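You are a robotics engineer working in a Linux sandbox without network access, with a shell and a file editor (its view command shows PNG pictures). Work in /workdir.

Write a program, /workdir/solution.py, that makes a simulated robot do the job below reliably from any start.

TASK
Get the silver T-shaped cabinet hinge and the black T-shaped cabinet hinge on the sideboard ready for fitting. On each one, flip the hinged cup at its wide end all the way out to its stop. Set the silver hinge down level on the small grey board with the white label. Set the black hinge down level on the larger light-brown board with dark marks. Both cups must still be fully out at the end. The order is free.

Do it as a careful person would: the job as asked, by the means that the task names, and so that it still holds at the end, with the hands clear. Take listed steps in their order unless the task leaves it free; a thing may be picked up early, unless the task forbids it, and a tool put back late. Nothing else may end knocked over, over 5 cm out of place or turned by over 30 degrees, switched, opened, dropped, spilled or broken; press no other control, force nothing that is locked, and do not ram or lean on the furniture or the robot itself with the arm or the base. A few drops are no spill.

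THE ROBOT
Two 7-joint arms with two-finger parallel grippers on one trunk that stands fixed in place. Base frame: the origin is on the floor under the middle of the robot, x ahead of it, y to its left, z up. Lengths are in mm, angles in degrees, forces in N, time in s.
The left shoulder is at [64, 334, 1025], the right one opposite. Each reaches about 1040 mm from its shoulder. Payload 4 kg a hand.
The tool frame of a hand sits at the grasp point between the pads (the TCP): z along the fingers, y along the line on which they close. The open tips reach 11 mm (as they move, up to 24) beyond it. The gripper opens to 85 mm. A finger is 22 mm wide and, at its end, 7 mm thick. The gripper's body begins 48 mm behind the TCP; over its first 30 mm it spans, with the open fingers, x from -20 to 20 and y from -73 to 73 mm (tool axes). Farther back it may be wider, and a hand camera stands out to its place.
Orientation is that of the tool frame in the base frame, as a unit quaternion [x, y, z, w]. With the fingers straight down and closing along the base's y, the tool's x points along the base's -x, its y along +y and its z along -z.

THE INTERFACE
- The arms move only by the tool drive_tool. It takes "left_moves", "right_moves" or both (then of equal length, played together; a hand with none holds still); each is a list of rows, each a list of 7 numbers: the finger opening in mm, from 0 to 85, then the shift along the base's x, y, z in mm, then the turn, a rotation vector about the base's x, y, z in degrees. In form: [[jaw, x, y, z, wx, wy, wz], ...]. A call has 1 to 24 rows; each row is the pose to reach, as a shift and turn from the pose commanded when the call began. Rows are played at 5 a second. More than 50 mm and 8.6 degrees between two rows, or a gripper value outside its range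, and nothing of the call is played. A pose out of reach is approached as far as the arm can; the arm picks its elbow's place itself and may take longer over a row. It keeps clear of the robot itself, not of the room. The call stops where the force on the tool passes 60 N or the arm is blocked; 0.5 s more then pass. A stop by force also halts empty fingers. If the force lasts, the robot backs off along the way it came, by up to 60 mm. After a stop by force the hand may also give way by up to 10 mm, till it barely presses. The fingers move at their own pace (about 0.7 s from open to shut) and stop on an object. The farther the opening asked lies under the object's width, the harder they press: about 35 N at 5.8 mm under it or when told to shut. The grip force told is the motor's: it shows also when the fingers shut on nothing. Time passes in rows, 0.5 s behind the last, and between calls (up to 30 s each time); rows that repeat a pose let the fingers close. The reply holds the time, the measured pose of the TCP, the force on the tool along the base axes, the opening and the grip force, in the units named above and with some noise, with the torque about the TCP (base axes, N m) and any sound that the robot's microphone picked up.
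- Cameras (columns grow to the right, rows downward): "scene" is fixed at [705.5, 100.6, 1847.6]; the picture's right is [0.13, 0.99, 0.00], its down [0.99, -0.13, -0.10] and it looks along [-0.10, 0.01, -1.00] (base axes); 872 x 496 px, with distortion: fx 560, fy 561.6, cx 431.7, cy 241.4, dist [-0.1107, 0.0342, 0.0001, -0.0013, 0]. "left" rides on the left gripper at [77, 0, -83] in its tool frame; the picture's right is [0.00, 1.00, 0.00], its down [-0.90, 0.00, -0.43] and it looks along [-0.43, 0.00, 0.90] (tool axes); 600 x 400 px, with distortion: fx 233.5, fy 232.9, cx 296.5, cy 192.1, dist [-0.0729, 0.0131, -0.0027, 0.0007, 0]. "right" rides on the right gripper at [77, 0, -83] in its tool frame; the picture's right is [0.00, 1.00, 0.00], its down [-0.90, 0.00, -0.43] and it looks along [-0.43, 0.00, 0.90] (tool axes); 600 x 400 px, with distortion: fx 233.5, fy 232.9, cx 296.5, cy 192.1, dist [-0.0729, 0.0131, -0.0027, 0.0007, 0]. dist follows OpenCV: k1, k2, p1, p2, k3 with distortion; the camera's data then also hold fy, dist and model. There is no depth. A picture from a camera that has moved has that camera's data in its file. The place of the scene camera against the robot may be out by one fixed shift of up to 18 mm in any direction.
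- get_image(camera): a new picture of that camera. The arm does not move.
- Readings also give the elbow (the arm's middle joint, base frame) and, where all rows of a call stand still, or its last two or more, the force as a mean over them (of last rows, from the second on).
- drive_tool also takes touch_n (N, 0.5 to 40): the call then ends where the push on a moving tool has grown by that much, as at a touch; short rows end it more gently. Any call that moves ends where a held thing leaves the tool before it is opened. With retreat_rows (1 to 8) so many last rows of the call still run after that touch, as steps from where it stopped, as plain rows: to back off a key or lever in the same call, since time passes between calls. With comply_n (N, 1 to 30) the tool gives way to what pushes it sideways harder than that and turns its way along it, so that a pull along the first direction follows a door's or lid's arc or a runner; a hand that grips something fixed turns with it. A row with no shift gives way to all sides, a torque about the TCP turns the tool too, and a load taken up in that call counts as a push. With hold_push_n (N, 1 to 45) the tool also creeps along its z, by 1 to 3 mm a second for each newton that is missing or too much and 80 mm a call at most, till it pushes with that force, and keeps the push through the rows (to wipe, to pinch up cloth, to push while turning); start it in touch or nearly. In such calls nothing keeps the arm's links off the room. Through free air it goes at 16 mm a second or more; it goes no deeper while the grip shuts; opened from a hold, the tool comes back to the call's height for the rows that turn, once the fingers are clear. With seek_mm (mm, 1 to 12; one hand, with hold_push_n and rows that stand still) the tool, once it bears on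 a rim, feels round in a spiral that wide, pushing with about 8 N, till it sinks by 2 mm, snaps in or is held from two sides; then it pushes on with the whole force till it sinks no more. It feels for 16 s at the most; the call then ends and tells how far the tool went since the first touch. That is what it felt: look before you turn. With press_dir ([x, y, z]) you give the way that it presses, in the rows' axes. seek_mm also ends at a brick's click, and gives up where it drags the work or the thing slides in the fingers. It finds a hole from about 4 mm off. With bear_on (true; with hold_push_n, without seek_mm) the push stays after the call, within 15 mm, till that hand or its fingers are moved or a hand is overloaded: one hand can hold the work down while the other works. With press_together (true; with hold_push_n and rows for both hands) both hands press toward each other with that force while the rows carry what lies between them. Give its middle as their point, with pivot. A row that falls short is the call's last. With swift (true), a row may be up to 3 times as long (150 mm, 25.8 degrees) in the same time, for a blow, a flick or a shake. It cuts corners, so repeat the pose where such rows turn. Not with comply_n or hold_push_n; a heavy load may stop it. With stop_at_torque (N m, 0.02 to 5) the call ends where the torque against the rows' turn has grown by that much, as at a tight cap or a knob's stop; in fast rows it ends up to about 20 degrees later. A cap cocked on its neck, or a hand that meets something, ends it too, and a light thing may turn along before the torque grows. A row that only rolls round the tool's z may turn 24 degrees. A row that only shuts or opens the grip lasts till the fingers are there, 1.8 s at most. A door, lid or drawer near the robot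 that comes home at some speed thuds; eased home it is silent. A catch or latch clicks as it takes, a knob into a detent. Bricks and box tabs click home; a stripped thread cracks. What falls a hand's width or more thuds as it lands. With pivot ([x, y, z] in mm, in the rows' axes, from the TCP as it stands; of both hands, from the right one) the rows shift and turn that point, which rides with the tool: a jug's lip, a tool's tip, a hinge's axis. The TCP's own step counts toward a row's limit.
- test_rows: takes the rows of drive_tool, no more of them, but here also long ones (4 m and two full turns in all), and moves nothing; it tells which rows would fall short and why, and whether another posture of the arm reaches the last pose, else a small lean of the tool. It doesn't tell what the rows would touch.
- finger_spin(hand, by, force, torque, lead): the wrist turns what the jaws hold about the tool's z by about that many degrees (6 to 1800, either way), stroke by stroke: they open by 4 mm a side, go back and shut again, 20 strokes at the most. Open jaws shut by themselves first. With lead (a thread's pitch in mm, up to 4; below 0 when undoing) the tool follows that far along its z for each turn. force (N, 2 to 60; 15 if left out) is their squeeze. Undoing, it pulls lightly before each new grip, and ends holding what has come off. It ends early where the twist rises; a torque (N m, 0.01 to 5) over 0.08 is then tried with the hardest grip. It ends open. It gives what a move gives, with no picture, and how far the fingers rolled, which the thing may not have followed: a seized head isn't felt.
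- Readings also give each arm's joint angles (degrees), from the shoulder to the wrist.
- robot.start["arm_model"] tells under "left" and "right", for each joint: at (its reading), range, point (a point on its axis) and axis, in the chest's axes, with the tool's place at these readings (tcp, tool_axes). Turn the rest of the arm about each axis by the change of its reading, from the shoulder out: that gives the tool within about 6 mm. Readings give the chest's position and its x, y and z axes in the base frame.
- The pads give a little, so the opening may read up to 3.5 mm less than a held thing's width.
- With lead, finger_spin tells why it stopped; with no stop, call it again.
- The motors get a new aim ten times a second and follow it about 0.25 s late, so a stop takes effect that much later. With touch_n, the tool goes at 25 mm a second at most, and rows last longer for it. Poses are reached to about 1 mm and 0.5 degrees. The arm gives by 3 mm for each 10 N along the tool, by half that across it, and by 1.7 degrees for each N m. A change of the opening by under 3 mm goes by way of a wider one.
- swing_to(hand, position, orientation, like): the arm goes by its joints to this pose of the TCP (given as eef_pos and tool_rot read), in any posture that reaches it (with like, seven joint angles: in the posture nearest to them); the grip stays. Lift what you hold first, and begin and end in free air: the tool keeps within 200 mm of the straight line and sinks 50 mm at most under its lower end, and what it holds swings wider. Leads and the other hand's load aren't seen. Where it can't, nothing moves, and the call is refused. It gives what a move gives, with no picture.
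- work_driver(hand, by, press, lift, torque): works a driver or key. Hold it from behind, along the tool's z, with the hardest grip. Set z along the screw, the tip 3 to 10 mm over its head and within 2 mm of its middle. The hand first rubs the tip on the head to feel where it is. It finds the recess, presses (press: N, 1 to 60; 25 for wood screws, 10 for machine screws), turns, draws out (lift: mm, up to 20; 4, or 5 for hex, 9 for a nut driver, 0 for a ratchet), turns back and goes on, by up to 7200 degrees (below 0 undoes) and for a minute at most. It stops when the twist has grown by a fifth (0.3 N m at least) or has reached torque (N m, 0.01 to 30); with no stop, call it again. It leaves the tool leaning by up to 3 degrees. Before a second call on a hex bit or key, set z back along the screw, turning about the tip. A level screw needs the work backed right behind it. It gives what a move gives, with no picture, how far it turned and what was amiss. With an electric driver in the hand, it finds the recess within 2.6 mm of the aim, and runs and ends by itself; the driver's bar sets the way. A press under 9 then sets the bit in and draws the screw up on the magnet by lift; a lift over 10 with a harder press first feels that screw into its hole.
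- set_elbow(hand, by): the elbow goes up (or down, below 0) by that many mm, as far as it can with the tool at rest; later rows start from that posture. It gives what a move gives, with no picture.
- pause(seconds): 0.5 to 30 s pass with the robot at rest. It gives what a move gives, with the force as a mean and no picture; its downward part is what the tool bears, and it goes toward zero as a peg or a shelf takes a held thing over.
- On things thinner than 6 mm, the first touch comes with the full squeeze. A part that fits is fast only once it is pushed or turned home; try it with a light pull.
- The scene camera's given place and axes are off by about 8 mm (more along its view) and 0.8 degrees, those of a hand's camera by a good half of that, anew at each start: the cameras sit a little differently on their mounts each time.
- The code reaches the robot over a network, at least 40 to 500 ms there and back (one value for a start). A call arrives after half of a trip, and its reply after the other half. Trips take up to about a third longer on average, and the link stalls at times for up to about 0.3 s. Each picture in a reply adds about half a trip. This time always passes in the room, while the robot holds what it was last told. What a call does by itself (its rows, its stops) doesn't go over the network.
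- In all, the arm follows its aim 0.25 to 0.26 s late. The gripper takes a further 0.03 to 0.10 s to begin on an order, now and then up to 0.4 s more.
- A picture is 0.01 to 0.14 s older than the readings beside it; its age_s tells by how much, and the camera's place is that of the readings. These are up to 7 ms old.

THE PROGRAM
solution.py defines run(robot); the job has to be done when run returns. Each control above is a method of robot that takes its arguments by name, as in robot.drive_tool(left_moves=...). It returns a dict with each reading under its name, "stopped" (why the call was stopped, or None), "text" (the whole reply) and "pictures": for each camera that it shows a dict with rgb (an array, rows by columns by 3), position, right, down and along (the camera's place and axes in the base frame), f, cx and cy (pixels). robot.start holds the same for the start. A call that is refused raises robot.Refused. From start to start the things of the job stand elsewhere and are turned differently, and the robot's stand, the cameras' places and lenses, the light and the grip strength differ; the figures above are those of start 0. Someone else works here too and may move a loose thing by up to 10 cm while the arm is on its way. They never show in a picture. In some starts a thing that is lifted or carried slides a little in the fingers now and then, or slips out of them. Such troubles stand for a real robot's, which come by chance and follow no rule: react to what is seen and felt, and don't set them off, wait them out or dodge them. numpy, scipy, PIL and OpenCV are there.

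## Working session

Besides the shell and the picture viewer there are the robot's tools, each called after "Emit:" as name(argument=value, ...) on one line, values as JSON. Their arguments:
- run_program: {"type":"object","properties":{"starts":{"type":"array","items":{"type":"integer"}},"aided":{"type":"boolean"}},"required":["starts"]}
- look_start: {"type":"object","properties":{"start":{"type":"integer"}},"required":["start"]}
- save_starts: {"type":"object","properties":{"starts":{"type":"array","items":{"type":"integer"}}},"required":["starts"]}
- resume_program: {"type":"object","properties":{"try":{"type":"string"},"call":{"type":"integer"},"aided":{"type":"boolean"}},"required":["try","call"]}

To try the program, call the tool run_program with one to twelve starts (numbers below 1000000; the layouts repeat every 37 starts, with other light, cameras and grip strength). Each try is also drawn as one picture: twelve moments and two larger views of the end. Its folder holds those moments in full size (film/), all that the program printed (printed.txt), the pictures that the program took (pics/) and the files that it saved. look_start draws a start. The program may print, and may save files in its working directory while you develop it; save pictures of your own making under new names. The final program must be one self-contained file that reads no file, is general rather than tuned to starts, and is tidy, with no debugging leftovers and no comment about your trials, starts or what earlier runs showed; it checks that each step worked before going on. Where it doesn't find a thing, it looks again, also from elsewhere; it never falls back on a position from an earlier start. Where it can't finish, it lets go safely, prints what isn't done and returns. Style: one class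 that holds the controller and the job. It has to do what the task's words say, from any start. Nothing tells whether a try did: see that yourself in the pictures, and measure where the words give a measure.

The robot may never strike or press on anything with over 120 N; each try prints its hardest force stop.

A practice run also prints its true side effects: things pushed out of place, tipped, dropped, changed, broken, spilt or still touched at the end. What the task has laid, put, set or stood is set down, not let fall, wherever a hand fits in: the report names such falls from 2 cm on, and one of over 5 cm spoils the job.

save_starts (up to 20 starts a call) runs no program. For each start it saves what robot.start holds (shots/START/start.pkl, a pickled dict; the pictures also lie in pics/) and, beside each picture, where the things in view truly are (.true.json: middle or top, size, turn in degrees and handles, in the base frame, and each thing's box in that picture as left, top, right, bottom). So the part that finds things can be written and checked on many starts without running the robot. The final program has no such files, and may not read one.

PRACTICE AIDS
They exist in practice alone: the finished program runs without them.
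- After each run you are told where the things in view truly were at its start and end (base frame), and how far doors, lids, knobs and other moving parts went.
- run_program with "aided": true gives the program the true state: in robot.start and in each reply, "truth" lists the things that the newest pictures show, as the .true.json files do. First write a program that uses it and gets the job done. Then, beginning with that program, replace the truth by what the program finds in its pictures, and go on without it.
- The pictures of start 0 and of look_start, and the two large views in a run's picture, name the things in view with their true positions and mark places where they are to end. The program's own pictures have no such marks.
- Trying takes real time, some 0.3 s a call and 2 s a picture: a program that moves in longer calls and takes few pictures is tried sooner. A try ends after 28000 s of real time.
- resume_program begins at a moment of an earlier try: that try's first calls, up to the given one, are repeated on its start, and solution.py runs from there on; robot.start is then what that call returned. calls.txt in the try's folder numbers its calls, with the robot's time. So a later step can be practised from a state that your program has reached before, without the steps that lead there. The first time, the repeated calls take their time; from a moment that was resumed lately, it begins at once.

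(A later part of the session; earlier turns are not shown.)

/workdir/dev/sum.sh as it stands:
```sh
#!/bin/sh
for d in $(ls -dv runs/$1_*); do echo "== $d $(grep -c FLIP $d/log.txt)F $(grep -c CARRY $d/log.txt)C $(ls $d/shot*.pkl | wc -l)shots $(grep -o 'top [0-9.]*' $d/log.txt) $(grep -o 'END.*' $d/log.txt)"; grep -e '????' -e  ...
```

```bash
cd /workdir; sh dev/sum.sh 020 130
```

```text
== runs/020_start79 2F 3C 21shots top 921.4 END real 494 cpu 77
== runs/020_start83 2F 4C 23shots top 920.7 END real 489 cpu 67
   !! #81 drive_tool t=194.2 stopped in row 21 (right hand): the held thing left the tool; the comm []
[ 200.4 #87]   shot13 black hinge: [ 618.5  109.2  923.2 -161.1    0.8   13.8    0. ] 0.00 v1.0 wide 1.00 v1.0  err [-0.5  2.4  0.
[ 225.1 #94]   shot14 black hinge: [ 617.   110.   923.2 -161.1    0.8   13.8    0. ] 0.94 v1.0   err [0.7 1.1 0.2] -0.1 cup 0 TIL
== runs/020_start84 4F 3C 24shots top 920.1 END real 536 cpu 96
[ 144.8 #59]     grasp False 0.0 22.4 off [ 0.9 -1.   0.6] None
   !! #141 drive_tool t=319.5 stopped in row 1 (left hand): the held thing left the tool; the comman []
== runs/020_start85 3F 2C 21shots top 919.9 END real 458 cpu 72
[  93.1 #27]     grasp False 0.0 24.5 off [2.7 1.5 9. ] None
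== runs/020_start86 3F 3C 23shots top 921.4 END real 462 cpu 57
   !! #20 swing_to refused: it found no way there; nothing moved
[  64.9 #20]     swing right False [ 117.1 -660.2 1201.4] joints off 117 0.0s
[ 142.6 #61]     grasp False 0.2 29.6 off [-0.   0.7 -0.7] None
== runs/020_start87 2F 2C 19shots top 920.2 END real 429 cpu 55
== runs/020_start88 3F 2C 22shots top 921.4 END real 456 cpu 65
[  81.2 #28]     grasp False 0.1 20.4 off [-0.7 -1.1  1.2] None
== runs/020_start89 4F 5C 28shots top 920.6 END real 558 cpu 80
   !! #135 drive_tool t=274.6 stopped in row 16 (right hand): the held thing left the tool; the comm []
[ 280.8 #141]   shot19 black hinge: [ 606.9 -136.   920.6  -28.3   97.1] 0.00 v1.0 wide 0.97 v1.0  err [-0.1  0.8  0.6] 0.7 cup -2
[ 295.7 #147]   shot20 black hinge: [ 606.8 -136.9  920.6  -28.7   97.1] 0.99 v1.0   err [ 0.2 -0.1  0.6] 0.3 cup -2 CUP 98.8
   !! #151 drive_tool t=304.3 stopped in row 8 (right hand): the held thing left the tool; the comma []
[ 310.4 #157]   shot21 black hinge: [ 626.5 -149.6  920.6   -8.   100. ] 0.00 v1.0 wide 0.96 v1.0  err [-0.8  1.5  0.6] -0.0 cup 1
[ 324.2 #163]   shot22 black hinge: [ 627.  -150.7  920.6   -8.5   97.2] 0.99 v1.0   err [-0.1  0.4  0.6] -0.5 cup -2 CUP 99.0
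[ 347.5 #176]   shot24 black hinge: [661.9  30.7 940.6  -6.1  96.4] 0.96 v1.0   err [-0.2  0.3  0.6] -0.1 cup -3 CUP 99.0
[ 354.4 #182]   shot25 black hinge: [661.8  30.4 940.6  -6.  100. ] 0.98 v1.0   err [-0.3 -0.   0.6] -0.0 cup 1 CUP 99.0
```

```bash
cd /workdir && cp main.py solution.py && wc -l solution.py && sed -n 1,330p solution.py
```

```text
1328 solution.py
"""Flip the cups of two cabinet hinges out to their stops and set each hinge on its board.

The scene camera finds the things roughly. The hand cameras, calibrated on their own fingers,
measure them by fitting their outlines. A cup is flipped by gripping the ends of its flange and
turning it about its pivot in strokes, while the sideboard holds up the tail of the bar. The hinge
is then carried low by its bar and set down by touch. A hinge that lies badly for a step is first
moved to a better spot, and one that fell on its side is tipped back. Each step is checked by a
new look, and the next one is planned from what that shows.

Lengths are in mm and angles in degrees. A pose is a 4 x 4 matrix. The state of a thing is
(x, y, z, yaw, pitch, roll, cup angle); its origin lies under its middle, and the x axis of a
hinge runs from the cup to the tail.
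"""
from functools import cache
from itertools import product
from types import SimpleNamespace

import cv2
import numpy as np
from scipy.optimize import least_squares, linprog
from scipy.spatial.transform import Rotation

SIDES = {"left": 1, "right": -1}
BOARD_OF = {"silver hinge": "grey board", "black hinge": "brown board"}
BOARD_SIZE = {"grey board": (100, 80, 18), "brown board": (200, 140, 20)}
THINGS = (*BOARD_SIZE, *BOARD_OF)
USUAL_TOP = 920.0  # first guess at the height of a sideboard, measured before anything is touched
CLUTTER_HEIGHT = 45.0  # assumed for whatever else lies on it

PIVOT = np.array([-31.0, 0.0, 14.0])
FLANGE_MIDDLE = np.array([-43.0, 0.0, 13.0])
BAR_ENDS = np.array([[-20.0, 0.0, 0.0], [46.0, 0.0, 0.0]])
CUP_WALL = np.array([(-40 + 17 * np.cos(angle), 17 * np.sin(angle), z)
                     for angle in np.radians(np.arange(0, 360, 22.5)) for z in (1, 11.3)])
CENTRE_OF_MASS = np.array([-7.0, 0.0, 14.0])
PROPPED = np.array([0, 0, 20, 0, 16, 0, 0])  # on its side, a hinge is propped up by its flange
CUP_STOP, OVERTURN, LONGEST_STROKE = 100.0, 15.0, 40.0
NEARLY_OUT = 90.0  # a picture cannot tell a cup beyond this from one at its stop
STOP_TWIST = 0.11  # N m, more than a cup takes to turn
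FLANGE_WIDTH, WING_WIDTH, BAR_WIDTH, CUP_DEPTH = 62.0, 24.0, 17.0, 13.0

WIDE, FLANGE_GAP, TIPPING_GAP = 85.0, 75.0, 50.0  # finger openings
TIP_CLEARANCE = 3.0
# Tilts of a hand and the sides that its camera can be on without coming too low.
LEANS = [(tilt, facing) for tilt in (0, 15, -15, 30, -30, 42, -42, 52, -52) for facing in (1, -1)
         if facing * tilt < 20]
FAR, NEAR = 170.0, 90.0  # heights for swings and for close looks
HOVER, RETREAT = 55.0, 40.0  # straight ways down to a grip and up from it
CARRY_HEIGHT, CARRY_CLEARANCE = 30.0, 17.0
EASY_REACH = 530.0  # from a shoulder
CAMERA_MOUNT = np.array([77.0, 0.0, -83.0])
# Edges of the open gripper that its camera sees against the background, in the tool frame: one
# half, in order along the outline.
GRIPPER_EDGES = np.array([
    [[11.0, 48.9, 1.5], [11.0, 48.9, 6.3]],
    [[11.0, 48.3, 7.4], [11.0, 42.5, 7.4]],
    [[4.0, 42.5, 10.7], [-6.0, 42.5, 10.7]],
    [[-10.3, 42.5, 0.0], [-10.3, 42.5, -24.0]],
    [[9.4, 15.0, -48.0], [9.4, 8.5, -48.0]],
    [[9.0, 6.8, -48.0], [5.9, 1.0, -48.0]],
])

# Shifts along and across a hinge from which its outline is fitted.
NUDGES = np.array([[0, 0, 0], [-7, 0, 0], [7, 0, 0], [7, -12, 0], [7, 12, 0]])

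MAP_CORNER, MAP_CELL, MAP_SHAPE = np.array([-100.0, -1000.0]), 2.0, (700, 1000)
JOINT_RESERVE = np.array([[6, 6], [6, 6], [6, 6], [18, 6], [6, 6], [5, 5], [7, 7]])


def first(entry):
    return entry[0]


def frame(x=0.0, y=0.0, z=0.0, yaw=0.0, pitch=0.0, roll=0.0):
    """The pose with this place and these angles; arrays give a stack of poses."""
    values = np.stack(np.broadcast_arrays(x, y, z, yaw, pitch, roll), -1).astype(float)
    flat = values.reshape(-1, 6)
    poses = np.tile(np.eye(4), (len(flat), 1, 1))
    poses[:, :3, :3] = Rotation.from_euler("ZYX", flat[:, 3:], degrees=True).as_matrix()
    poses[:, :3, 3] = flat[:, :3]
    return poses.reshape(*values.shape[:-1], 4, 4)


def moved(pose, points):
    return points @ np.swapaxes(pose[..., :3, :3], -1, -2) + pose[..., None, :3, 3]


def turn_between(one, other):
    """The rotation vector, in base axes, that turns one pose into another."""
    turn = other[..., :3, :3] @ np.swapaxes(one[..., :3, :3], -1, -2)
    return Rotation.from_matrix(turn).as_rotvec(degrees=True)


def turned(vector):
    return Rotation.from_rotvec(vector, degrees=True).as_matrix()


def wrapped(angle):
    return (angle + 180.0) % 360.0 - 180.0


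def heading(vector):
    return np.degrees(np.arctan2(vector[..., 1], vector[..., 0]))


def box(xs, ys, zs):
    return np.array(list(product(xs, ys, zs)), float)


def about_pivot(angle):
    return frame(*PIVOT, pitch=angle) @ frame(*-PIVOT)


def solids_of(name, state):
    """The convex parts of a thing, each as its corners in the base frame."""
    if name in BOARD_SIZE:
        length, width, height = BOARD_SIZE[name]
        levels = (height,) if name == "grey board" else (2, height)  # only its face is grey
        parts = [box((-length / 2, length / 2), (-width / 2, width / 2), levels)]
    else:
        flange = box((-54.8, -31.2), (-31, 31), (11.5, 13.2))
        swing = about_pivot(state[6])
        bar = np.vstack([box((-19, 45), (-8, 8), (4, 13.3)), box((-19, 45), (-6, 6), (0.5,))])
        link = box((-36, -7), (-5.5, 5.5), (12, 16))
        parts = [bar, link, moved(swing, CUP_WALL), moved(swing, flange)]
    pose = frame(*state[:6])
    return [moved(pose, part) for part in parts]


def supports(cup):
    """The points by which a hinge can rest on something, in its own frame."""
    flange = box((-55, -31), np.linspace(-31, 31, 17), (11.5,))
    return np.vstack([box(np.linspace(-20, 46, 34), (-8, 0, 8), (0, 13)),
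                      moved(about_pivot(cup), np.vstack([flange, CUP_WALL]))])


def tip_reach(gap):
    """How far the finger tips stand beyond the TCP at this opening."""
    link = 57.15
    return 24.4 - link + np.sqrt(link ** 2 - (gap / 2 - 5) ** 2)


def hand_boxes(gap):
    """Extents in the tool frame: pads, their backs and links, then body, wrist and camera."""
    half, tip = gap / 2, tip_reach(gap)
    boxes = []
    for side in (-1, 1):
        boxes += [((-11, 11), (side * half, side * (half + 7)), (tip - 38, tip)),
                  ((-9, 9), (side * (half + 7), side * (half + 13)), (tip - 38, tip - 12)),
                  ((-20, 20), (side * half * 0.4, side * max(half + 31, 52)), (-70, tip - 40))]
    return boxes + [((-22, 22), (-40, 40), (-80, -48)), ((-46, 46), (-46, 46), (-300, -80)),
                    ((40, 105), (-28, 28), (-130, -65))]


@cache
def hand_skin(gap):
    """Points all over the outside of a hand, in the tool frame."""
    points = []
    for extents in hand_boxes(gap):
        step = 6 if np.ptp(extents[1]) < 10 else 14
        ticks = [np.linspace(a, b, int(abs(b - a) / step) + 2) for a, b in extents]
        grid = box(*ticks)
        points.append(grid[(np.isclose(grid, grid[0]) | np.isclose(grid, grid[-1])).any(1)])
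    return np.vstack(points)


def gripper_solids(gap):
    """The parts of a gripper that its own camera sees: body, fingers and links."""
    half, tip = gap / 2, tip_reach(gap)
    finger = np.vstack([box((-12, 12), (half - 1, half + 8), (tip - 39, tip + 1)),
                        box((-9, 9), (half + 14,), (tip - 39, tip - 14))])
    link = np.vstack([box((-15, 15), (half + 1, half + 31), (tip - 40,)),
                      box((-20, 20), (9, 62), (-75,))])
    body = box((-12, 11), (-34, 34), (-80, -47))
    return [body, finger, link, finger * (1, -1, 1), link * (1, -1, 1)]


def astride(tilt, facing):
    """The tool across a hinge, leaning toward its tail; facing 1 has the camera on that side."""
    return frame(pitch=tilt) @ frame(yaw=90 - 90 * facing, roll=180)


def look_from(attitude, height):
    """The tool pose at a height that is turned like another and points at the origin."""
    return frame(*-attitude[:3, 3]) @ attitude @ frame(z=height / attitude[2, 2])


def way_in(base, attitude, grip):
    """The poses before a grip on the hinge at base: a swing's end, a close look, a hover."""
    near = base @ look_from(attitude, NEAR)
    far = near.copy()
    far[:3, 3] = base[:3, 3] + (-60, 0, FAR)
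    return [far, near, frame(z=HOVER) @ grip]


def bar_grip(place, tilt, facing):
    """The tool pose, in a hinge's frame, that holds its bar."""
    lean = np.sin(np.radians(tilt))
    tips = frame(place - 12 * lean, 0, TIP_CLEARANCE + 11 * abs(lean))
    return tips @ astride(tilt, facing) @ frame(z=-tip_reach(BAR_WIDTH))


def flange_grip(cup, depth, tilt, facing):
    """The tool pose, in a hinge's frame, that holds the ends of its flange."""
    middle, lean = moved(about_pivot(cup), FLANGE_MIDDLE)[0], np.radians(tilt)
    depth = min(depth, (middle[2] - TIP_CLEARANCE - 11 * abs(np.sin(lean))) / np.cos(lean))
    return frame(*middle) @ astride(tilt, facing) @ frame(z=depth - tip_reach(FLANGE_WIDTH))


def holds_astride(cup, tilt, facing):
    """Ways to hold a hinge, best first: tool pose in its frame, width, opening and cost."""
    for lift, gap, place in product((0, 5), (42, 28), (13, 24, 34, 2)):
        cost = 42 - gap + abs(place - 13) / 3 + 6 * lift
        yield frame(z=lift) @ bar_grip(place, tilt, facing), BAR_WIDTH, gap, cost
    for depth in (10, 4):
        yield flange_grip(cup, depth, tilt, facing), FLANGE_WIDTH, FLANGE_GAP, 45 - depth


def holds_from_side(cup, tilt, facing):
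    """The same with the hand leaning to a side: a wing of a shut cup, or the top of an open one."""
    if cup < 15 and tilt:
        wing = frame(FLANGE_MIDDLE[0], yaw=90) @ bar_grip(25 * np.sign(tilt), tilt, facing)
        yield wing, WING_WIDTH, 50, 45
    elif cup > 75:
        top = about_pivot(cup) @ frame(-34, 0, 7, pitch=-90) @ frame(yaw=90)
        yield top @ bar_grip(0, tilt, facing), CUP_DEPTH, 42, 45


def flange_strokes(cup, tilt, facing):
    """Rows of tool poses, in a hinge's frame, that turn its cup on until the pads slip."""
    cup = min(cup, NEARLY_OUT)
    count = int(np.ceil((CUP_STOP + OVERTURN - cup) / LONGEST_STROKE))
    sweep, share = (CUP_STOP + OVERTURN - cup) / count, np.linspace(0, 1, 9)
    stroke = frame(z=2 * share) @ about_pivot(sweep * share)
    return np.array([stroke @ flange_grip(cup + sweep * n, 12, tilt, facing) for n in range(count)])


def rays(view, points):
    """Points of the base frame as directions of an ideal pinhole camera."""
    local = (points - view.eye) @ view.axes.T
    return local[..., :2] / np.maximum(local[..., 2:], 1.0)


def pixels(view, points):
    x, y = np.moveaxis(np.clip(rays(view, points), -2, 2), -1, 0)
    k1, k2, p1, p2, k3 = view.dist
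    r = x * x + y * y
    radial = 1 + r * (k1 + r * (k2 + r * k3))
    bent = np.stack([x * radial + 2 * p1 * x * y + p2 * (r + 2 * x * x),
                     y * radial + 2 * p2 * x * y + p1 * (r + 2 * y * y)], -1)
    return bent * view.focal + view.centre


def sample(image, places):
    """Image values at a two-dimensional array of (column, row) places."""
    return cv2.remap(image, places.astype(np.float32), None, cv2.INTER_LINEAR,
                     borderMode=cv2.BORDER_REPLICATE)


def blurred(image, width):
    return cv2.GaussianBlur(np.float32(image), (0, 0), width)


def hull_order(flat):
    return cv2.convexHull((flat * 1000).astype(np.float32), returnPoints=False).ravel()


def covered(view, points, solids):
    """Which points lie, for this camera, within the outline of one of the solids."""
    flat = rays(view, points)
    result = np.zeros(flat.shape[:-1], bool)
    for solid in solids:
        corners = rays(view, solid)
        corners = corners[hull_order(corners)]
        inward = (np.roll(corners, -1, 0) - corners) @ np.array([[0, 1], [-1, 0]])
        result |= (flat @ inward.T > (corners * inward).sum(1)).all(-1)
    return result


def in_sight(view, points, covers=()):
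    places = pixels(view, points)
    inside = ((places > 3) & (places < np.array(view.tint.shape[1::-1]) - 4)).all(-1)
    return inside & ~covered(view, points, [*view.gripper, *covers])


def outline(view, solids, step):
    """Points along the joint outline of some solids, and their directions along it.

    Both are given as weights on the stacked corners, so that they follow a change of state.
    """
    corners = np.vstack(solids)
    unit, start_at, places, directions = np.eye(len(corners)), 0, [], []
    for solid in solids:
        order = start_at + hull_order(rays(view, solid))
        order = np.append(order, order[0])
        flat = rays(view, corners[order]) * np.linalg.norm(solid[0] - view.eye)
        way = np.append(0, np.cumsum(np.linalg.norm(np.diff(flat, axis=0), axis=1)))
        index = np.interp(np.arange(step / 2, way[-1], step), way, np.arange(len(way)))
        side, share = index.astype(int), (index % 1)[:, None]
        start, end = unit[order[side]], unit[order[side + 1]]
        weights = start * (1 - share) + end * share
        free = ~covered(view, weights @ corners, [s for s in solids if s is not solid])
        places.append(weights[free])
        directions.append((end - start)[free])
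        start_at += len(solid)
    return np.vstack(places), np.vstack(directions)


def outward(along):
    """Unit normals of an outline that runs clockwise in a picture."""
    return along[:, ::-1] * (1, -1) / np.maximum(np.linalg.norm(along, axis=1), 1e-9)[:, None]


def ramp(values, low, high):
    return np.clip((values - low) / (high - low), 0, 1)


def best_steps(strength, offsets):
    """Place and strength of the best edge on each search line; nearer edges are preferred."""
    best = (strength * np.exp(-0.5 * (offsets / offsets[-1]) ** 2)).argmax(1)
    return offsets[best], strength[np.arange(len(best)), best]


class HingeJob:
    """The controller of both arms and the job that it does with them."""

    def __init__(self, robot):
        self.robot = robot
        self.reading = robot.start
        self.chains = {hand: self.read_chain(hand) for hand in SIDES}
```

```bash
cd /workdir && sed -n 330,800p solution.py
```

```text
        self.chains = {hand: self.read_chain(hand) for hand in SIDES}
        self.jaws = dict.fromkeys(SIDES, WIDE)
        self.parked = set()
        self.mounts = {}  # corrections of the hand cameras' mounts
        self.mount_fits = dict.fromkeys(SIDES, 0.6)  # the fit that a new correction has to beat
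        self.backdrops = dict.fromkeys(SIDES, 0.0)  # the lightest that each pixel has been
        self.top = USUAL_TOP
        self.things = {}
        self.unsure = set()  # things to look for before the next step
        self.mapped = self.bare = self.clutter = self.inland = None  # maps of the sideboard
        self.scene_shift = np.zeros(3)
        self.at_stop = set()  # hinges whose cup was pressed to its stop
        self.jolted = set()  # hinges that fell or were held by the cup since
        self.failures = set()  # ways that did not work
        self.used_spots = []

    # Kinematics

    def read_chain(self, hand):
        model = self.robot.start["arm_model"][hand]
        chest = np.eye(4)
        chest[:3, :3] = np.transpose(self.robot.start["chest axes"])
        chest[:3, 3] = self.robot.start["chest position"]
        tool = frame(*model["tcp"])
        tool[:3, :3] = Rotation.from_matrix(np.transpose(model["tool_axes"])).as_matrix()
        axes = np.array(model["axis"]) @ chest[:3, :3].T
        points = moved(chest, np.array(model["point"]))
        return SimpleNamespace(
            at=np.array(model["at"]), range=np.array(model["range"]), tool=chest @ tool,
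            axes=axes / np.linalg.norm(axes, axis=1)[:, None], points=points, shoulder=points[1],
            length=np.linalg.norm(np.diff(points[[1, 3, 5]], axis=0), axis=1).sum(),
            wrist=np.linalg.norm(points[5] - (chest @ tool)[:3, 3]))

    def forward(self, hand, joints):
        """Tool poses, joint axes and joint points for a stack of postures."""
        chain = self.chains[hand]
        carried = np.tile(np.eye(4), (len(joints), 1, 1))
        axes, points = [], []
        for axis, point, change in zip(chain.axes, chain.points, (joints - chain.at).T):
            axes.append(carried[:, :3, :3] @ axis)
            points.append(carried[:, :3, :3] @ point + carried[:, :3, 3])
            carried[:, :3, :3] = carried[:, :3, :3] @ turned(np.outer(change, axis))
            carried[:, :3, 3] = points[-1] - carried[:, :3, :3] @ point
        return carried @ chain.tool, np.stack(axes, 1), np.stack(points, 1)

    def solve(self, hand, joints, poses, rounds):
        """Postures that reach the poses with the least motion, their errors and their elbows."""
        lever = 300.0
        for _ in range(rounds):
            tools, axes, points = self.forward(hand, joints)
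            error = np.c_[poses[:, :3, 3] - tools[:, :3, 3],
                          lever * np.radians(turn_between(tools, poses))]
            rates = np.dstack([np.cross(axes, tools[:, None, :3, 3] - points), lever * axes])
            gram = np.swapaxes(rates, 1, 2) @ rates + 15.0 ** 2 * np.eye(6)
            change = np.degrees(rates @ np.linalg.solve(gram, error[..., None]))[..., 0]
            joints = joints + change / np.maximum(1, np.abs(change).max(1, keepdims=True) / 25)
        return joints, np.linalg.norm(error, axis=1), points[:, 3]

    def postures(self, hand, poses, swivel):
        """Elbow-up postures for the poses, with the elbow leaning outward by about swivel."""
        chain, side = self.chains[hand], SIDES[hand]
        wrists = poses[:, :3, 3] - chain.wrist * poses[:, :3, 2]
        joints = np.tile([0.0, 25.0, 0.0, 75.0, 0.0, 75.0, 0.0], (len(poses), 1))
        joints[:, 0] = (heading(wrists - chain.shoulder) + side * swivel) * chain.axes[0, 2]
        joints[:, 2] = 1.3 * swivel * side * chain.axes[0, 2] * -np.sign(chain.axes[2, 2])
        tools, axes, _ = self.forward(hand, joints)
        joints[:, 6] = (turn_between(tools, poses) * axes[:, 6]).sum(1)
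        return wrapped(self.solve(hand, joints, poses, 12)[0])

    def strain(self, hand, joints, paths):
        """How near the arm comes to its limits along each path; infinite where it fails."""
        limits = self.chains[hand].range + JOINT_RESERVE * (1, -1)
        room = np.full(joints.shape, np.inf)
        sound = np.ones(len(joints), bool)
        for poses in np.swapaxes(paths, 0, 1):
            joints, error, elbows = self.solve(hand, joints, poses, 7)
            room = np.minimum(room, np.minimum(joints - limits[:, 0], limits[:, 1] - joints))
            room[:, 5] = np.minimum(room[:, 5], 8 + np.abs(joints[:, 5]))  # a straight wrist
            sound &= (error < 3) & (elbows[:, 2] > self.top + 170)
        return np.where(sound & (room > 0).all(1), np.maximum(20 - room, 0).sum(1), np.inf)

    def stretch(self, hand, poses):
        """The share of the arm's length that the poses take."""
        chain = self.chains[hand]
        wrists = poses[..., :3, 3] - chain.wrist * poses[..., :3, 2]
        return np.linalg.norm(wrists - chain.shoulder, axis=-1) / chain.length

    # Motion

    def tool(self, hand):
        pose = frame(*self.reading[hand + "_eef_pos"])
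        pose[:3, :3] = Rotation.from_quat(self.reading[hand + "_tool_rot"]).as_matrix()
        return pose

    def gap(self, hand):
        return self.reading[hand + "_finger_gap"]

    def rows(self, hand, poses):
        here, rows, last = self.tool(hand), [], np.zeros(3)
        for pose in poses:
            turn = turn_between(here, pose)
            if np.linalg.norm(turn - last) > 180:
                turn *= 1 - 360 / np.linalg.norm(turn)
            rows.append([float(v) for v in (self.jaws[hand], *(pose - here)[:3, 3], *turn)])
            last = turn
        return rows

    def drive(self, hand, *poses, pace=40.0, twist=7.0, **options):
        """Move through the poses. True if the hand got to the last one with no stop."""
        steps, last = [], self.tool(hand)
        for pose in poses:
            shift, turn = (pose - last)[:3, 3], turn_between(last, pose)
            count = int(max(np.linalg.norm(shift) / pace, np.linalg.norm(turn) / twist)) + 1
            for share in np.arange(1, count + 1) / count:
                steps.append(frame(*(last[:3, 3] + share * shift)))
                steps[-1][:3, :3] = turned(share * turn) @ last[:3, :3]
            last = pose
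        for index in range(0, len(steps), 22):
            chunk = steps[index:index + 22]
            rows = {hand + "_moves": self.rows(hand, chunk)}
            self.reading = self.robot.drive_tool(**rows, **options)
            if self.reading["stopped"] or not self.is_at(hand, chunk[-1]):
                return False
        return True

    def is_at(self, hand, pose):
        here = self.tool(hand)
        return (np.linalg.norm((pose - here)[:3, 3]) < 5
                and np.linalg.norm(turn_between(here, pose)) < 3)

    def set_jaw(self, hand, opening):
        self.jaws[hand] = opening
        rows = [[float(opening)] + [0.0] * 6] * 3
        self.reading = self.robot.drive_tool(**{hand + "_moves": rows})

    def grips(self, hand, width):
        return abs(self.gap(hand) - width) < 4 and self.reading[hand + "_grasp_force"] > 5

    def rise(self, hand):
        """Bring an empty hand up and inward, to where it can swing freely."""
        for inward in (0.8, 2.0, 0.0):
            here = self.tool(hand)
            missing = self.top + FAR - here[2, 3]
            if missing < 10:
                return
            back = (self.chains[hand].shoulder - here[:3, 3])[:2]
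            self.drive(hand, frame(*back * inward * missing / np.linalg.norm(back), missing) @ here)
        if self.tool(hand)[2, 3] < self.top + FAR - 30:
            raise RuntimeError(f"the {hand} hand cannot rise")

    def swing(self, hand, pose, joints):
        self.rise(hand)
        if self.gap(hand) < WIDE - 2:
            self.set_jaw(hand, WIDE)
        try:
            self.reading = self.robot.swing_to(
                hand=hand, position=pose[:3, 3].tolist(), like=joints.tolist(),
                orientation=Rotation.from_matrix(pose[:3, :3]).as_quat().tolist())
        except self.robot.Refused:
            return False
        return self.is_at(hand, pose)

    def park(self, hand):
        """Put a hand out to its own side, clear of the other arm and of the scene camera's view."""
        if hand in self.parked:
            return
        x, y, _ = self.chains[hand].shoulder
        for bearing in SIDES[hand] * np.array([80.0, 60.0, 40.0]):
            pose = frame(x, y, self.top + 280, bearing) @ frame(330, roll=180)
            if self.swing(hand, pose, self.postures(hand, pose[None], 0)[0]):
                self.parked.add(hand)
                return
        raise RuntimeError(f"the {hand} hand cannot be moved aside")

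    def take_up(self, plan):
        """Bring the plan's hand to the first pose of its path, the other hand out of the way."""
        for hand in SIDES:
            if hand != plan.hand:
                self.park(hand)
        self.parked.discard(plan.hand)
        if self.swing(plan.hand, plan.path[0], plan.joints):
            rows = {plan.hand + "_moves": self.rows(plan.hand, plan.path[1:])}
            if "fall short" not in self.robot.test_rows(**rows)["text"]:
                return True
        self.failures.add((plan.hand, plan.key))
        return False

    # Vision

    def picture(self, camera):
        """A new picture with its camera's data; its colours are lightness, warmth and green."""
        if camera in SIDES:
            self.reading = self.robot.pause(seconds=0.5)
        return self.read_view(camera, self.robot.get_image(camera=camera)["pictures"][camera])

    def read_view(self, camera, shot):
        rgb = blurred(shot["rgb"], 0.6)
        mix = np.array([[1 / 3, 1 / 3, 1 / 3], [1, 0, -1], [-0.5, 1, -0.5]], np.float32)
        view = SimpleNamespace(
            eye=np.array(shot["position"]) + self.scene_shift, gripper=[], dist=shot["dist"],
            axes=np.array([shot["right"], shot["down"], shot["along"]]),
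            focal=np.array([shot["f"], shot["fy"]]), centre=np.array([shot["cx"], shot["cy"]]),
            tint=np.log(rgb + 6) @ mix.T)
        if camera in SIDES:
            tool = self.tool(camera)
            view.eye, view.axes = CAMERA_MOUNT, view.axes @ tool[:3, :3]
            if self.mount_fits[camera] < 0.9 and self.gap(camera) > WIDE - 2:
                self.calibrate(camera, view)
            view = self.remounted(view, self.mounts.get(camera, np.zeros(6)))
            view.eye, view.axes = moved(tool, view.eye)[0], view.axes @ tool[:3, :3].T
            view.gripper = [moved(tool, part) for part in gripper_solids(self.gap(camera))]
        view.tint = view.tint - self.table_tint(view)
        return view

    @staticmethod
    def remounted(view, change):
        return SimpleNamespace(**{**vars(view), "eye": view.eye + change[:3],
                                  "axes": view.axes @ turned(change[3:]).T})

    def calibrate(self, hand, view):
        """Find how a hand camera really sits, from the dark outline of its open gripper."""
        edges = np.vstack([GRIPPER_EDGES, GRIPPER_EDGES[:, ::-1] * (1, -1, 1)])
        share = np.linspace(0, 1, 6)[:, None, None]
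        points = (edges[:, 0] * (1 - share) + edges[:, 1] * share).reshape(-1, 3)
        along = np.tile(edges[:, 0] - edges[:, 1], (len(share), 1))
        normals = outward(pixels(view, points + along / 100) - pixels(view, points))
        light = np.exp(view.tint[..., 0])
        light = np.clip(light / np.percentile(light, 60), self.backdrops[hand], 1)
        self.backdrops[hand] = light
        shifts = box(*[np.arange(-12, 12.1, 1.2)] * 3)
        places = pixels(view, points - shifts[:, None])
        contrast = sample(light, places + 2.5 * normals) - sample(light, places - 2.5 * normals)
        change = np.append(shifts[contrast.mean(1).argmax()], np.zeros(3))
        spread = np.array([6, 6, 6, 0.4, 0.4, 0.4])
        for reach in (4, 2):
            offsets = np.arange(-reach, reach + 0.01, 0.1)
            places = pixels(self.remounted(view, change), points)
            lines = places[:, None] + offsets[:, None] * normals[:, None]
            rise = (sample(light, lines + 0.8 * normals[:, None])
                    - sample(light, lines - 0.8 * normals[:, None]))
            offset, strength = best_steps(rise, offsets)
            found, weight = places + offset[:, None] * normals, strength > 0.12

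            def misfit(change):
                miss = ((pixels(self.remounted(view, change), points) - found) * normals).sum(1)
                return np.append(miss * weight, 0.7 * change / spread)

            change = least_squares(misfit, change, loss="soft_l1", f_scale=0.4).x
        on_edge = weight & (np.abs(misfit(change)[:-6]) < 0.8)
        worse_half = on_edge.reshape(len(share), 2, -1).mean((0, 2)).min()
        if worse_half > self.mount_fits[hand]:
            self.mounts[hand], self.mount_fits[hand] = change, worse_half

    def map_points(self, stride=1):
        cells = np.moveaxis(np.indices(MAP_SHAPE), 0, -1)[::stride, ::stride]
        points = np.dstack([MAP_CORNER + MAP_CELL * cells, np.full(cells.shape[:2], self.top)])
        return points + self.scene_shift

    def table_tint(self, view):
        """The sideboard's colour in this picture: the commonest one of light, even places."""
        points = self.map_points(4)
        wanted = in_sight(view, points)
        if self.bare is not None and (wanted & self.bare[::4, ::4]).sum() > 50:
            wanted &= self.bare[::4, ::4]
        tints = sample(view.tint, pixels(view, points))
        grain = cv2.morphologyEx(tints[..., 0], cv2.MORPH_GRADIENT, np.ones((5, 5), np.uint8))
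        tints, weight = tints[wanted], (np.exp(2 * tints[..., 0]) / (grain + 0.05) ** 2)[wanted]
        counts, bins = np.histogram(tints[:, 1], np.arange(-1, 1.5, 0.01), weights=weight)
        commonest = bins[np.convolve(counts, np.hanning(9), "same").argmax()]
        return np.median(tints[np.abs(tints[:, 1] - commonest) < 0.06], axis=0)

    def likeness(self, name, view):
        """From 0 to 1, how well each pixel's colour against the sideboard's suits a thing."""
        light, warmth = view.tint[..., 0], view.tint[..., 1]
        if name == "brown board":
            return ramp(warmth, 0.06, 0.26)
        if name == "black hinge":
            return ramp(light + warmth, -0.45, -1.15)
        like = ramp(warmth, -0.02, -0.19) * ramp(light, -1.2, -0.8)
        if name == "silver hinge" and "grey board" in self.things:
            corners = solids_of("grey board", self.things["grey board"])[0]
            if in_sight(view, corners).any():
                face = np.zeros(light.shape, np.uint8)
                cv2.fillConvexPoly(face, cv2.convexHull(np.int32(pixels(view, corners))), 1)
                face = cv2.dilate(face, np.ones((7, 7), np.uint8)) > 0
                blue = np.percentile(warmth[face], 20)
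                if blue < -0.2:  # on the bluish board, silver is the warmer colour
                    like[face] *= ramp(warmth - blue, 0.03, 0.1)[face]
        return like

    def covers(self, name):
        """The solids of the hinges that may hide a thing or be taken for it."""
        hinges = self.things.keys() & BOARD_OF.keys() - {name}
        return [solid for hinge in hinges for solid in solids_of(hinge, self.things[hinge])]

    def search(self, name, view, guess, radius, yaws):
        """Yields scores and states near the guess that suit the picture, apart and best first."""
        size = max(BOARD_SIZE.get(name, (100,)))
        cell = max(size / 60, 1.2 * np.linalg.norm(view.eye - guess[:3]) / view.focal[0])
        level = guess[2] + (BOARD_SIZE[name][2] if name in BOARD_SIZE else 12)
        half = int(0.7 * size / cell)
        span = half + (np.ones(2) * radius / cell).astype(int)
        grid = np.moveaxis(np.indices(2 * span + 1), 0, -1) - span
        points = np.dstack([guess[:2] + cell * grid, np.full(grid.shape[:2], level)])
        places = pixels(view, points)
        seen = in_sight(view, points, self.covers(name)).astype(np.uint8)
        seen = cv2.erode(seen, np.ones((5, 5), np.uint8))
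        steps = np.gradient(blurred(-3.5 * sample(self.likeness(name, view), places), 1.3))
        slope = np.gradient(sample(view.tint, places)[..., 0])
        slope = (slope[0] + 1j * slope[1]) ** 2
        slope = slope / (np.abs(slope) + 0.06 ** 2)
        grain = blurred(np.dstack([slope.real, slope.imag]), 1.0)
        evidence = np.dstack([*steps, grain]) * seen[..., None]
        middles = points[half:-half, half:-half]
        scores, turns = np.full((2, *middles.shape[:2]), -9.0)
        for yaw in yaws:
            solids = solids_of(name, np.array([*guess[:3], yaw, *guess[4:]]))
            weights, directions = outline(view, solids, 1.5 * cell)
            ends = np.stack([weights, weights + directions / 100]) @ np.vstack(solids) - view.eye
            flat = view.eye[:2] + ends[..., :2] * (level - view.eye[2]) / ends[..., 2:]
            normals = -outward(flat[1] - flat[0])
            doubled = 0.6 * (normals @ (1, 1j)) ** 2
            cells = np.clip(np.rint((flat[0] - guess[:2]) / cell).astype(int) + half, 0, 2 * half)
            stencil = np.zeros((2 * half + 1, 2 * half + 1, 4), np.float32)
            np.add.at(stencil, tuple(cells.T), np.c_[normals, doubled.real, doubled.imag])
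            score = cv2.matchTemplate(evidence, stencil, cv2.TM_CCORR) / len(cells)
            scores, turns = np.maximum(scores, score), np.where(score > scores, yaw, turns)
        scores -= self.doubt(middles)
        apart = min(size / 2, np.max(radius) / 4)
        while True:
            peak = np.unravel_index(scores.argmax(), scores.shape)
            yield scores[peak], np.array([*middles[peak][:2], guess[2], turns[peak], *guess[4:]])
            scores[np.linalg.norm(middles - middles[peak], axis=2) < apart] = -9.0

    def fit(self, name, view, state, spread):
        """Pull a thing's outline onto the picture's edges.

        spread tells how far each entry of the state may be out. Returns the state, the share of
        the visible outline that lies on edges, and the share of the outline that is visible.
        """
        prior, free, spread = state.copy(), np.flatnonzero(spread), np.array(spread)
        layers = np.dstack([view.tint, self.likeness(name, view)])
        pull = 0.4 if name == "silver hinge" else 1.0  # polished parts mirror what is round them
        for reach in (5, 3, 2):
            solids = solids_of(name, state)
            corners = np.vstack(solids)
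            weights, directions = outline(view, solids, 3.0)
            visible = in_sight(view, weights @ corners, self.covers(name))
            if visible.sum() < 20:
                return state, 0.0, visible.mean()
            weights, directions = weights[visible], directions[visible]
            places = pixels(view, weights @ corners)
            normals = outward(pixels(view, (weights + directions / 100) @ corners) - places)
            offsets = np.arange(-reach, reach + 0.01, 0.25)
            lines = places[:, None] + offsets[:, None] * normals[:, None]
            across, along = normals[:, None], outward(normals)[:, None]
            steps = np.mean([sample(layers, lines - across + shift * along)
                             - sample(layers, lines + across + shift * along)
                             for shift in (-2, 0, 2)], axis=0)
            shade = np.hypot(steps[..., 0], 1.5 * steps[..., 1])
            offset, strength = best_steps(pull * steps[..., 3] + np.tanh(shade / 0.4), offsets)
            found, trust = places + offset[:, None] * normals, np.clip(strength / 0.5, 0, 1)

            def misfit(values):
                state = prior.copy()
                state[free] = values
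                miss = pixels(view, weights @ np.vstack(solids_of(name, state))) - found
                drift = (state - prior)[free] / spread[free]
                return np.append((miss * normals).sum(1) * trust, drift)

            result = least_squares(misfit, state[free], loss="cauchy", f_scale=0.3 * reach,
                                   xtol=1e-5)
            state = prior.copy()
            state[free] = result.x
        on_edge = (np.abs(result.fun[:len(trust)]) < 1.3 * trust) & (strength > 0.2)
        return state, on_edge.mean(), visible.mean()

    def match(self, name, view, state):
        """How surely a thing is close to this state, and the state that fits it best there."""
        if name in BOARD_SIZE:
            flat = (9, 9, 0, 9, 0, 0, 0)
            state = self.fit(name, view, state, flat)[0]
            loose, on_edge, visible = self.fit(name, view, state, (20, 20, 20, 9, 0, 0, 0))
            state = self.fit(name, view, np.array([*loose[:2], state[2], *loose[3:]]), flat)[0]
        else:
            spread = [9, 9, 0, 9, 0, 0, 15]
            for _ in range(2):
                state, on_edge, visible = self.fit(name, view, self.settled(state), spread)
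                if not 15 < state[6] < CUP_STOP:  # the cup is at one of its ends
                    state[6], spread[6] = CUP_STOP * (state[6] > 15), 0
            bar = moved(frame(*state[:6]), box(np.linspace(-15, 40, 12), (-3, 3), (11,)))
            light = np.median(sample(view.tint, pixels(view, bar[None]))[..., 0])
            wrong_colour = light < -0.75 if name == "silver hinge" else light > -0.45
            if wrong_colour or abs(state[5]) > 120:
                return 0.0, state
            on_edge -= self.doubt(state[:3])
        state[3] = wrapped(state[3])
        return on_edge * (visible > 0.35), state

    def refined(self, name, view, rough):
        return next(self.search(name, view, rough, 15, rough[3] + np.array([-4, 0, 4])))

    def board_candidates(self, board, view, guess, radius):
        """Yields lists of likely states of a board near the guess, best first."""
        for _, rough in self.search(board, view, guess, radius, range(0, 180, 9)):
            score, state = self.refined(board, view, rough)
            yield [state] if score > 0.2 else []

    def hinge_candidates(self, hinge, view, guess, radius, side):
        """The same for a hinge on the top or on a board: upright (0) or on a side (1, -1)."""
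        areas, searches = [(*guess[:2], self.top, radius)], []
        for board in self.things.keys() & BOARD_SIZE:
            reach = BOARD_SIZE[board][0] / 2
            if (np.abs(self.things[board] - guess)[:2] < reach + radius).all():
                areas.append((*self.things[board][:2], self.surface(board), reach))
        for *place, reach in areas:
            start = np.array([*place, 0, 0, 90 * side, guess[6]]) + abs(side) * PROPPED
            searches.append(self.search(hinge, view, start, reach, range(0, 360, 9)))
        for peaks in zip(*searches):
            found = [self.refined(hinge, view, self.settled(np.append(rough[:6], cup)))
                     for _, rough in peaks for cup in (0, 35, 70, CUP_STOP)]
            found.sort(key=first, reverse=True)
            yield [np.append(place, state[3:]) for score, state in found[:3] if score > 0.2
                   for place in moved(frame(*state[:6]), NUDGES)]

    def locate(self, name, view, guess, radius):
        """The state of a thing within a radius of the guess; None if the picture lacks it."""
        sureness, best = self.match(name, view, guess)
        sureness += 0.1  # things mostly are where they were left
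        if name in BOARD_SIZE:
            sources = [self.board_candidates(name, view, guess, radius)]
        else:
            sources = [self.hinge_candidates(name, view, guess, radius, side)
                       for side in ((0, 1, -1) if guess[6] > 30 else (0,))]
        for number, source in enumerate(sources + 3 * sources[:1]):
            if sureness < (0.88 if number else 0.95):
                matches = [self.match(name, view, state) for state in next(source)]
                sureness, best = max([(sureness, best), *matches], key=first)
        return best if sureness > 0.72 else None

    def track(self, view, focus):
        """Measure the things in focus, and any other that is no longer where it was."""
        for name in THINGS:
            state = self.things[name]
            if name not in focus:
                if np.linalg.norm(view.eye - state[:3]) > 380:
                    continue
                _, on_edge, visible = self.fit(name, view, state, (5, 5, 0, 5, 0, 0, 0))
                if visible < 0.7 or on_edge > 0.5:
                    continue
            found = self.locate(name, view, state, 130)
            if found is None:
                self.unsure.add(name)
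            else:
                self.things[name] = found
                self.unsure.discard(name)
        return not self.unsure.intersection(focus)

    # The sideboard

    def map_sideboard(self, view):
        """Map the bare top, the other things on it, and how far inside its edges places lie."""
        points = self.map_points()
        tint = blurred(sample(view.tint, pixels(view, points)), 1.5)
        light, warmth, green = np.moveaxis(tint, -1, 0)
        wood = (light > -0.75) & (warmth > -0.11) & (warmth < 0.2) & (np.abs(green) < 0.05)
        self.mapped = in_sight(view, points)
        wood = np.uint8(wood & self.mapped)
        wide, narrow = (cv2.morphologyEx(wood, cv2.MORPH_OPEN, self.disc(r)) for r in (24, 4))
        if not wide.any():
            raise RuntimeError("the sideboard is not in view")
```

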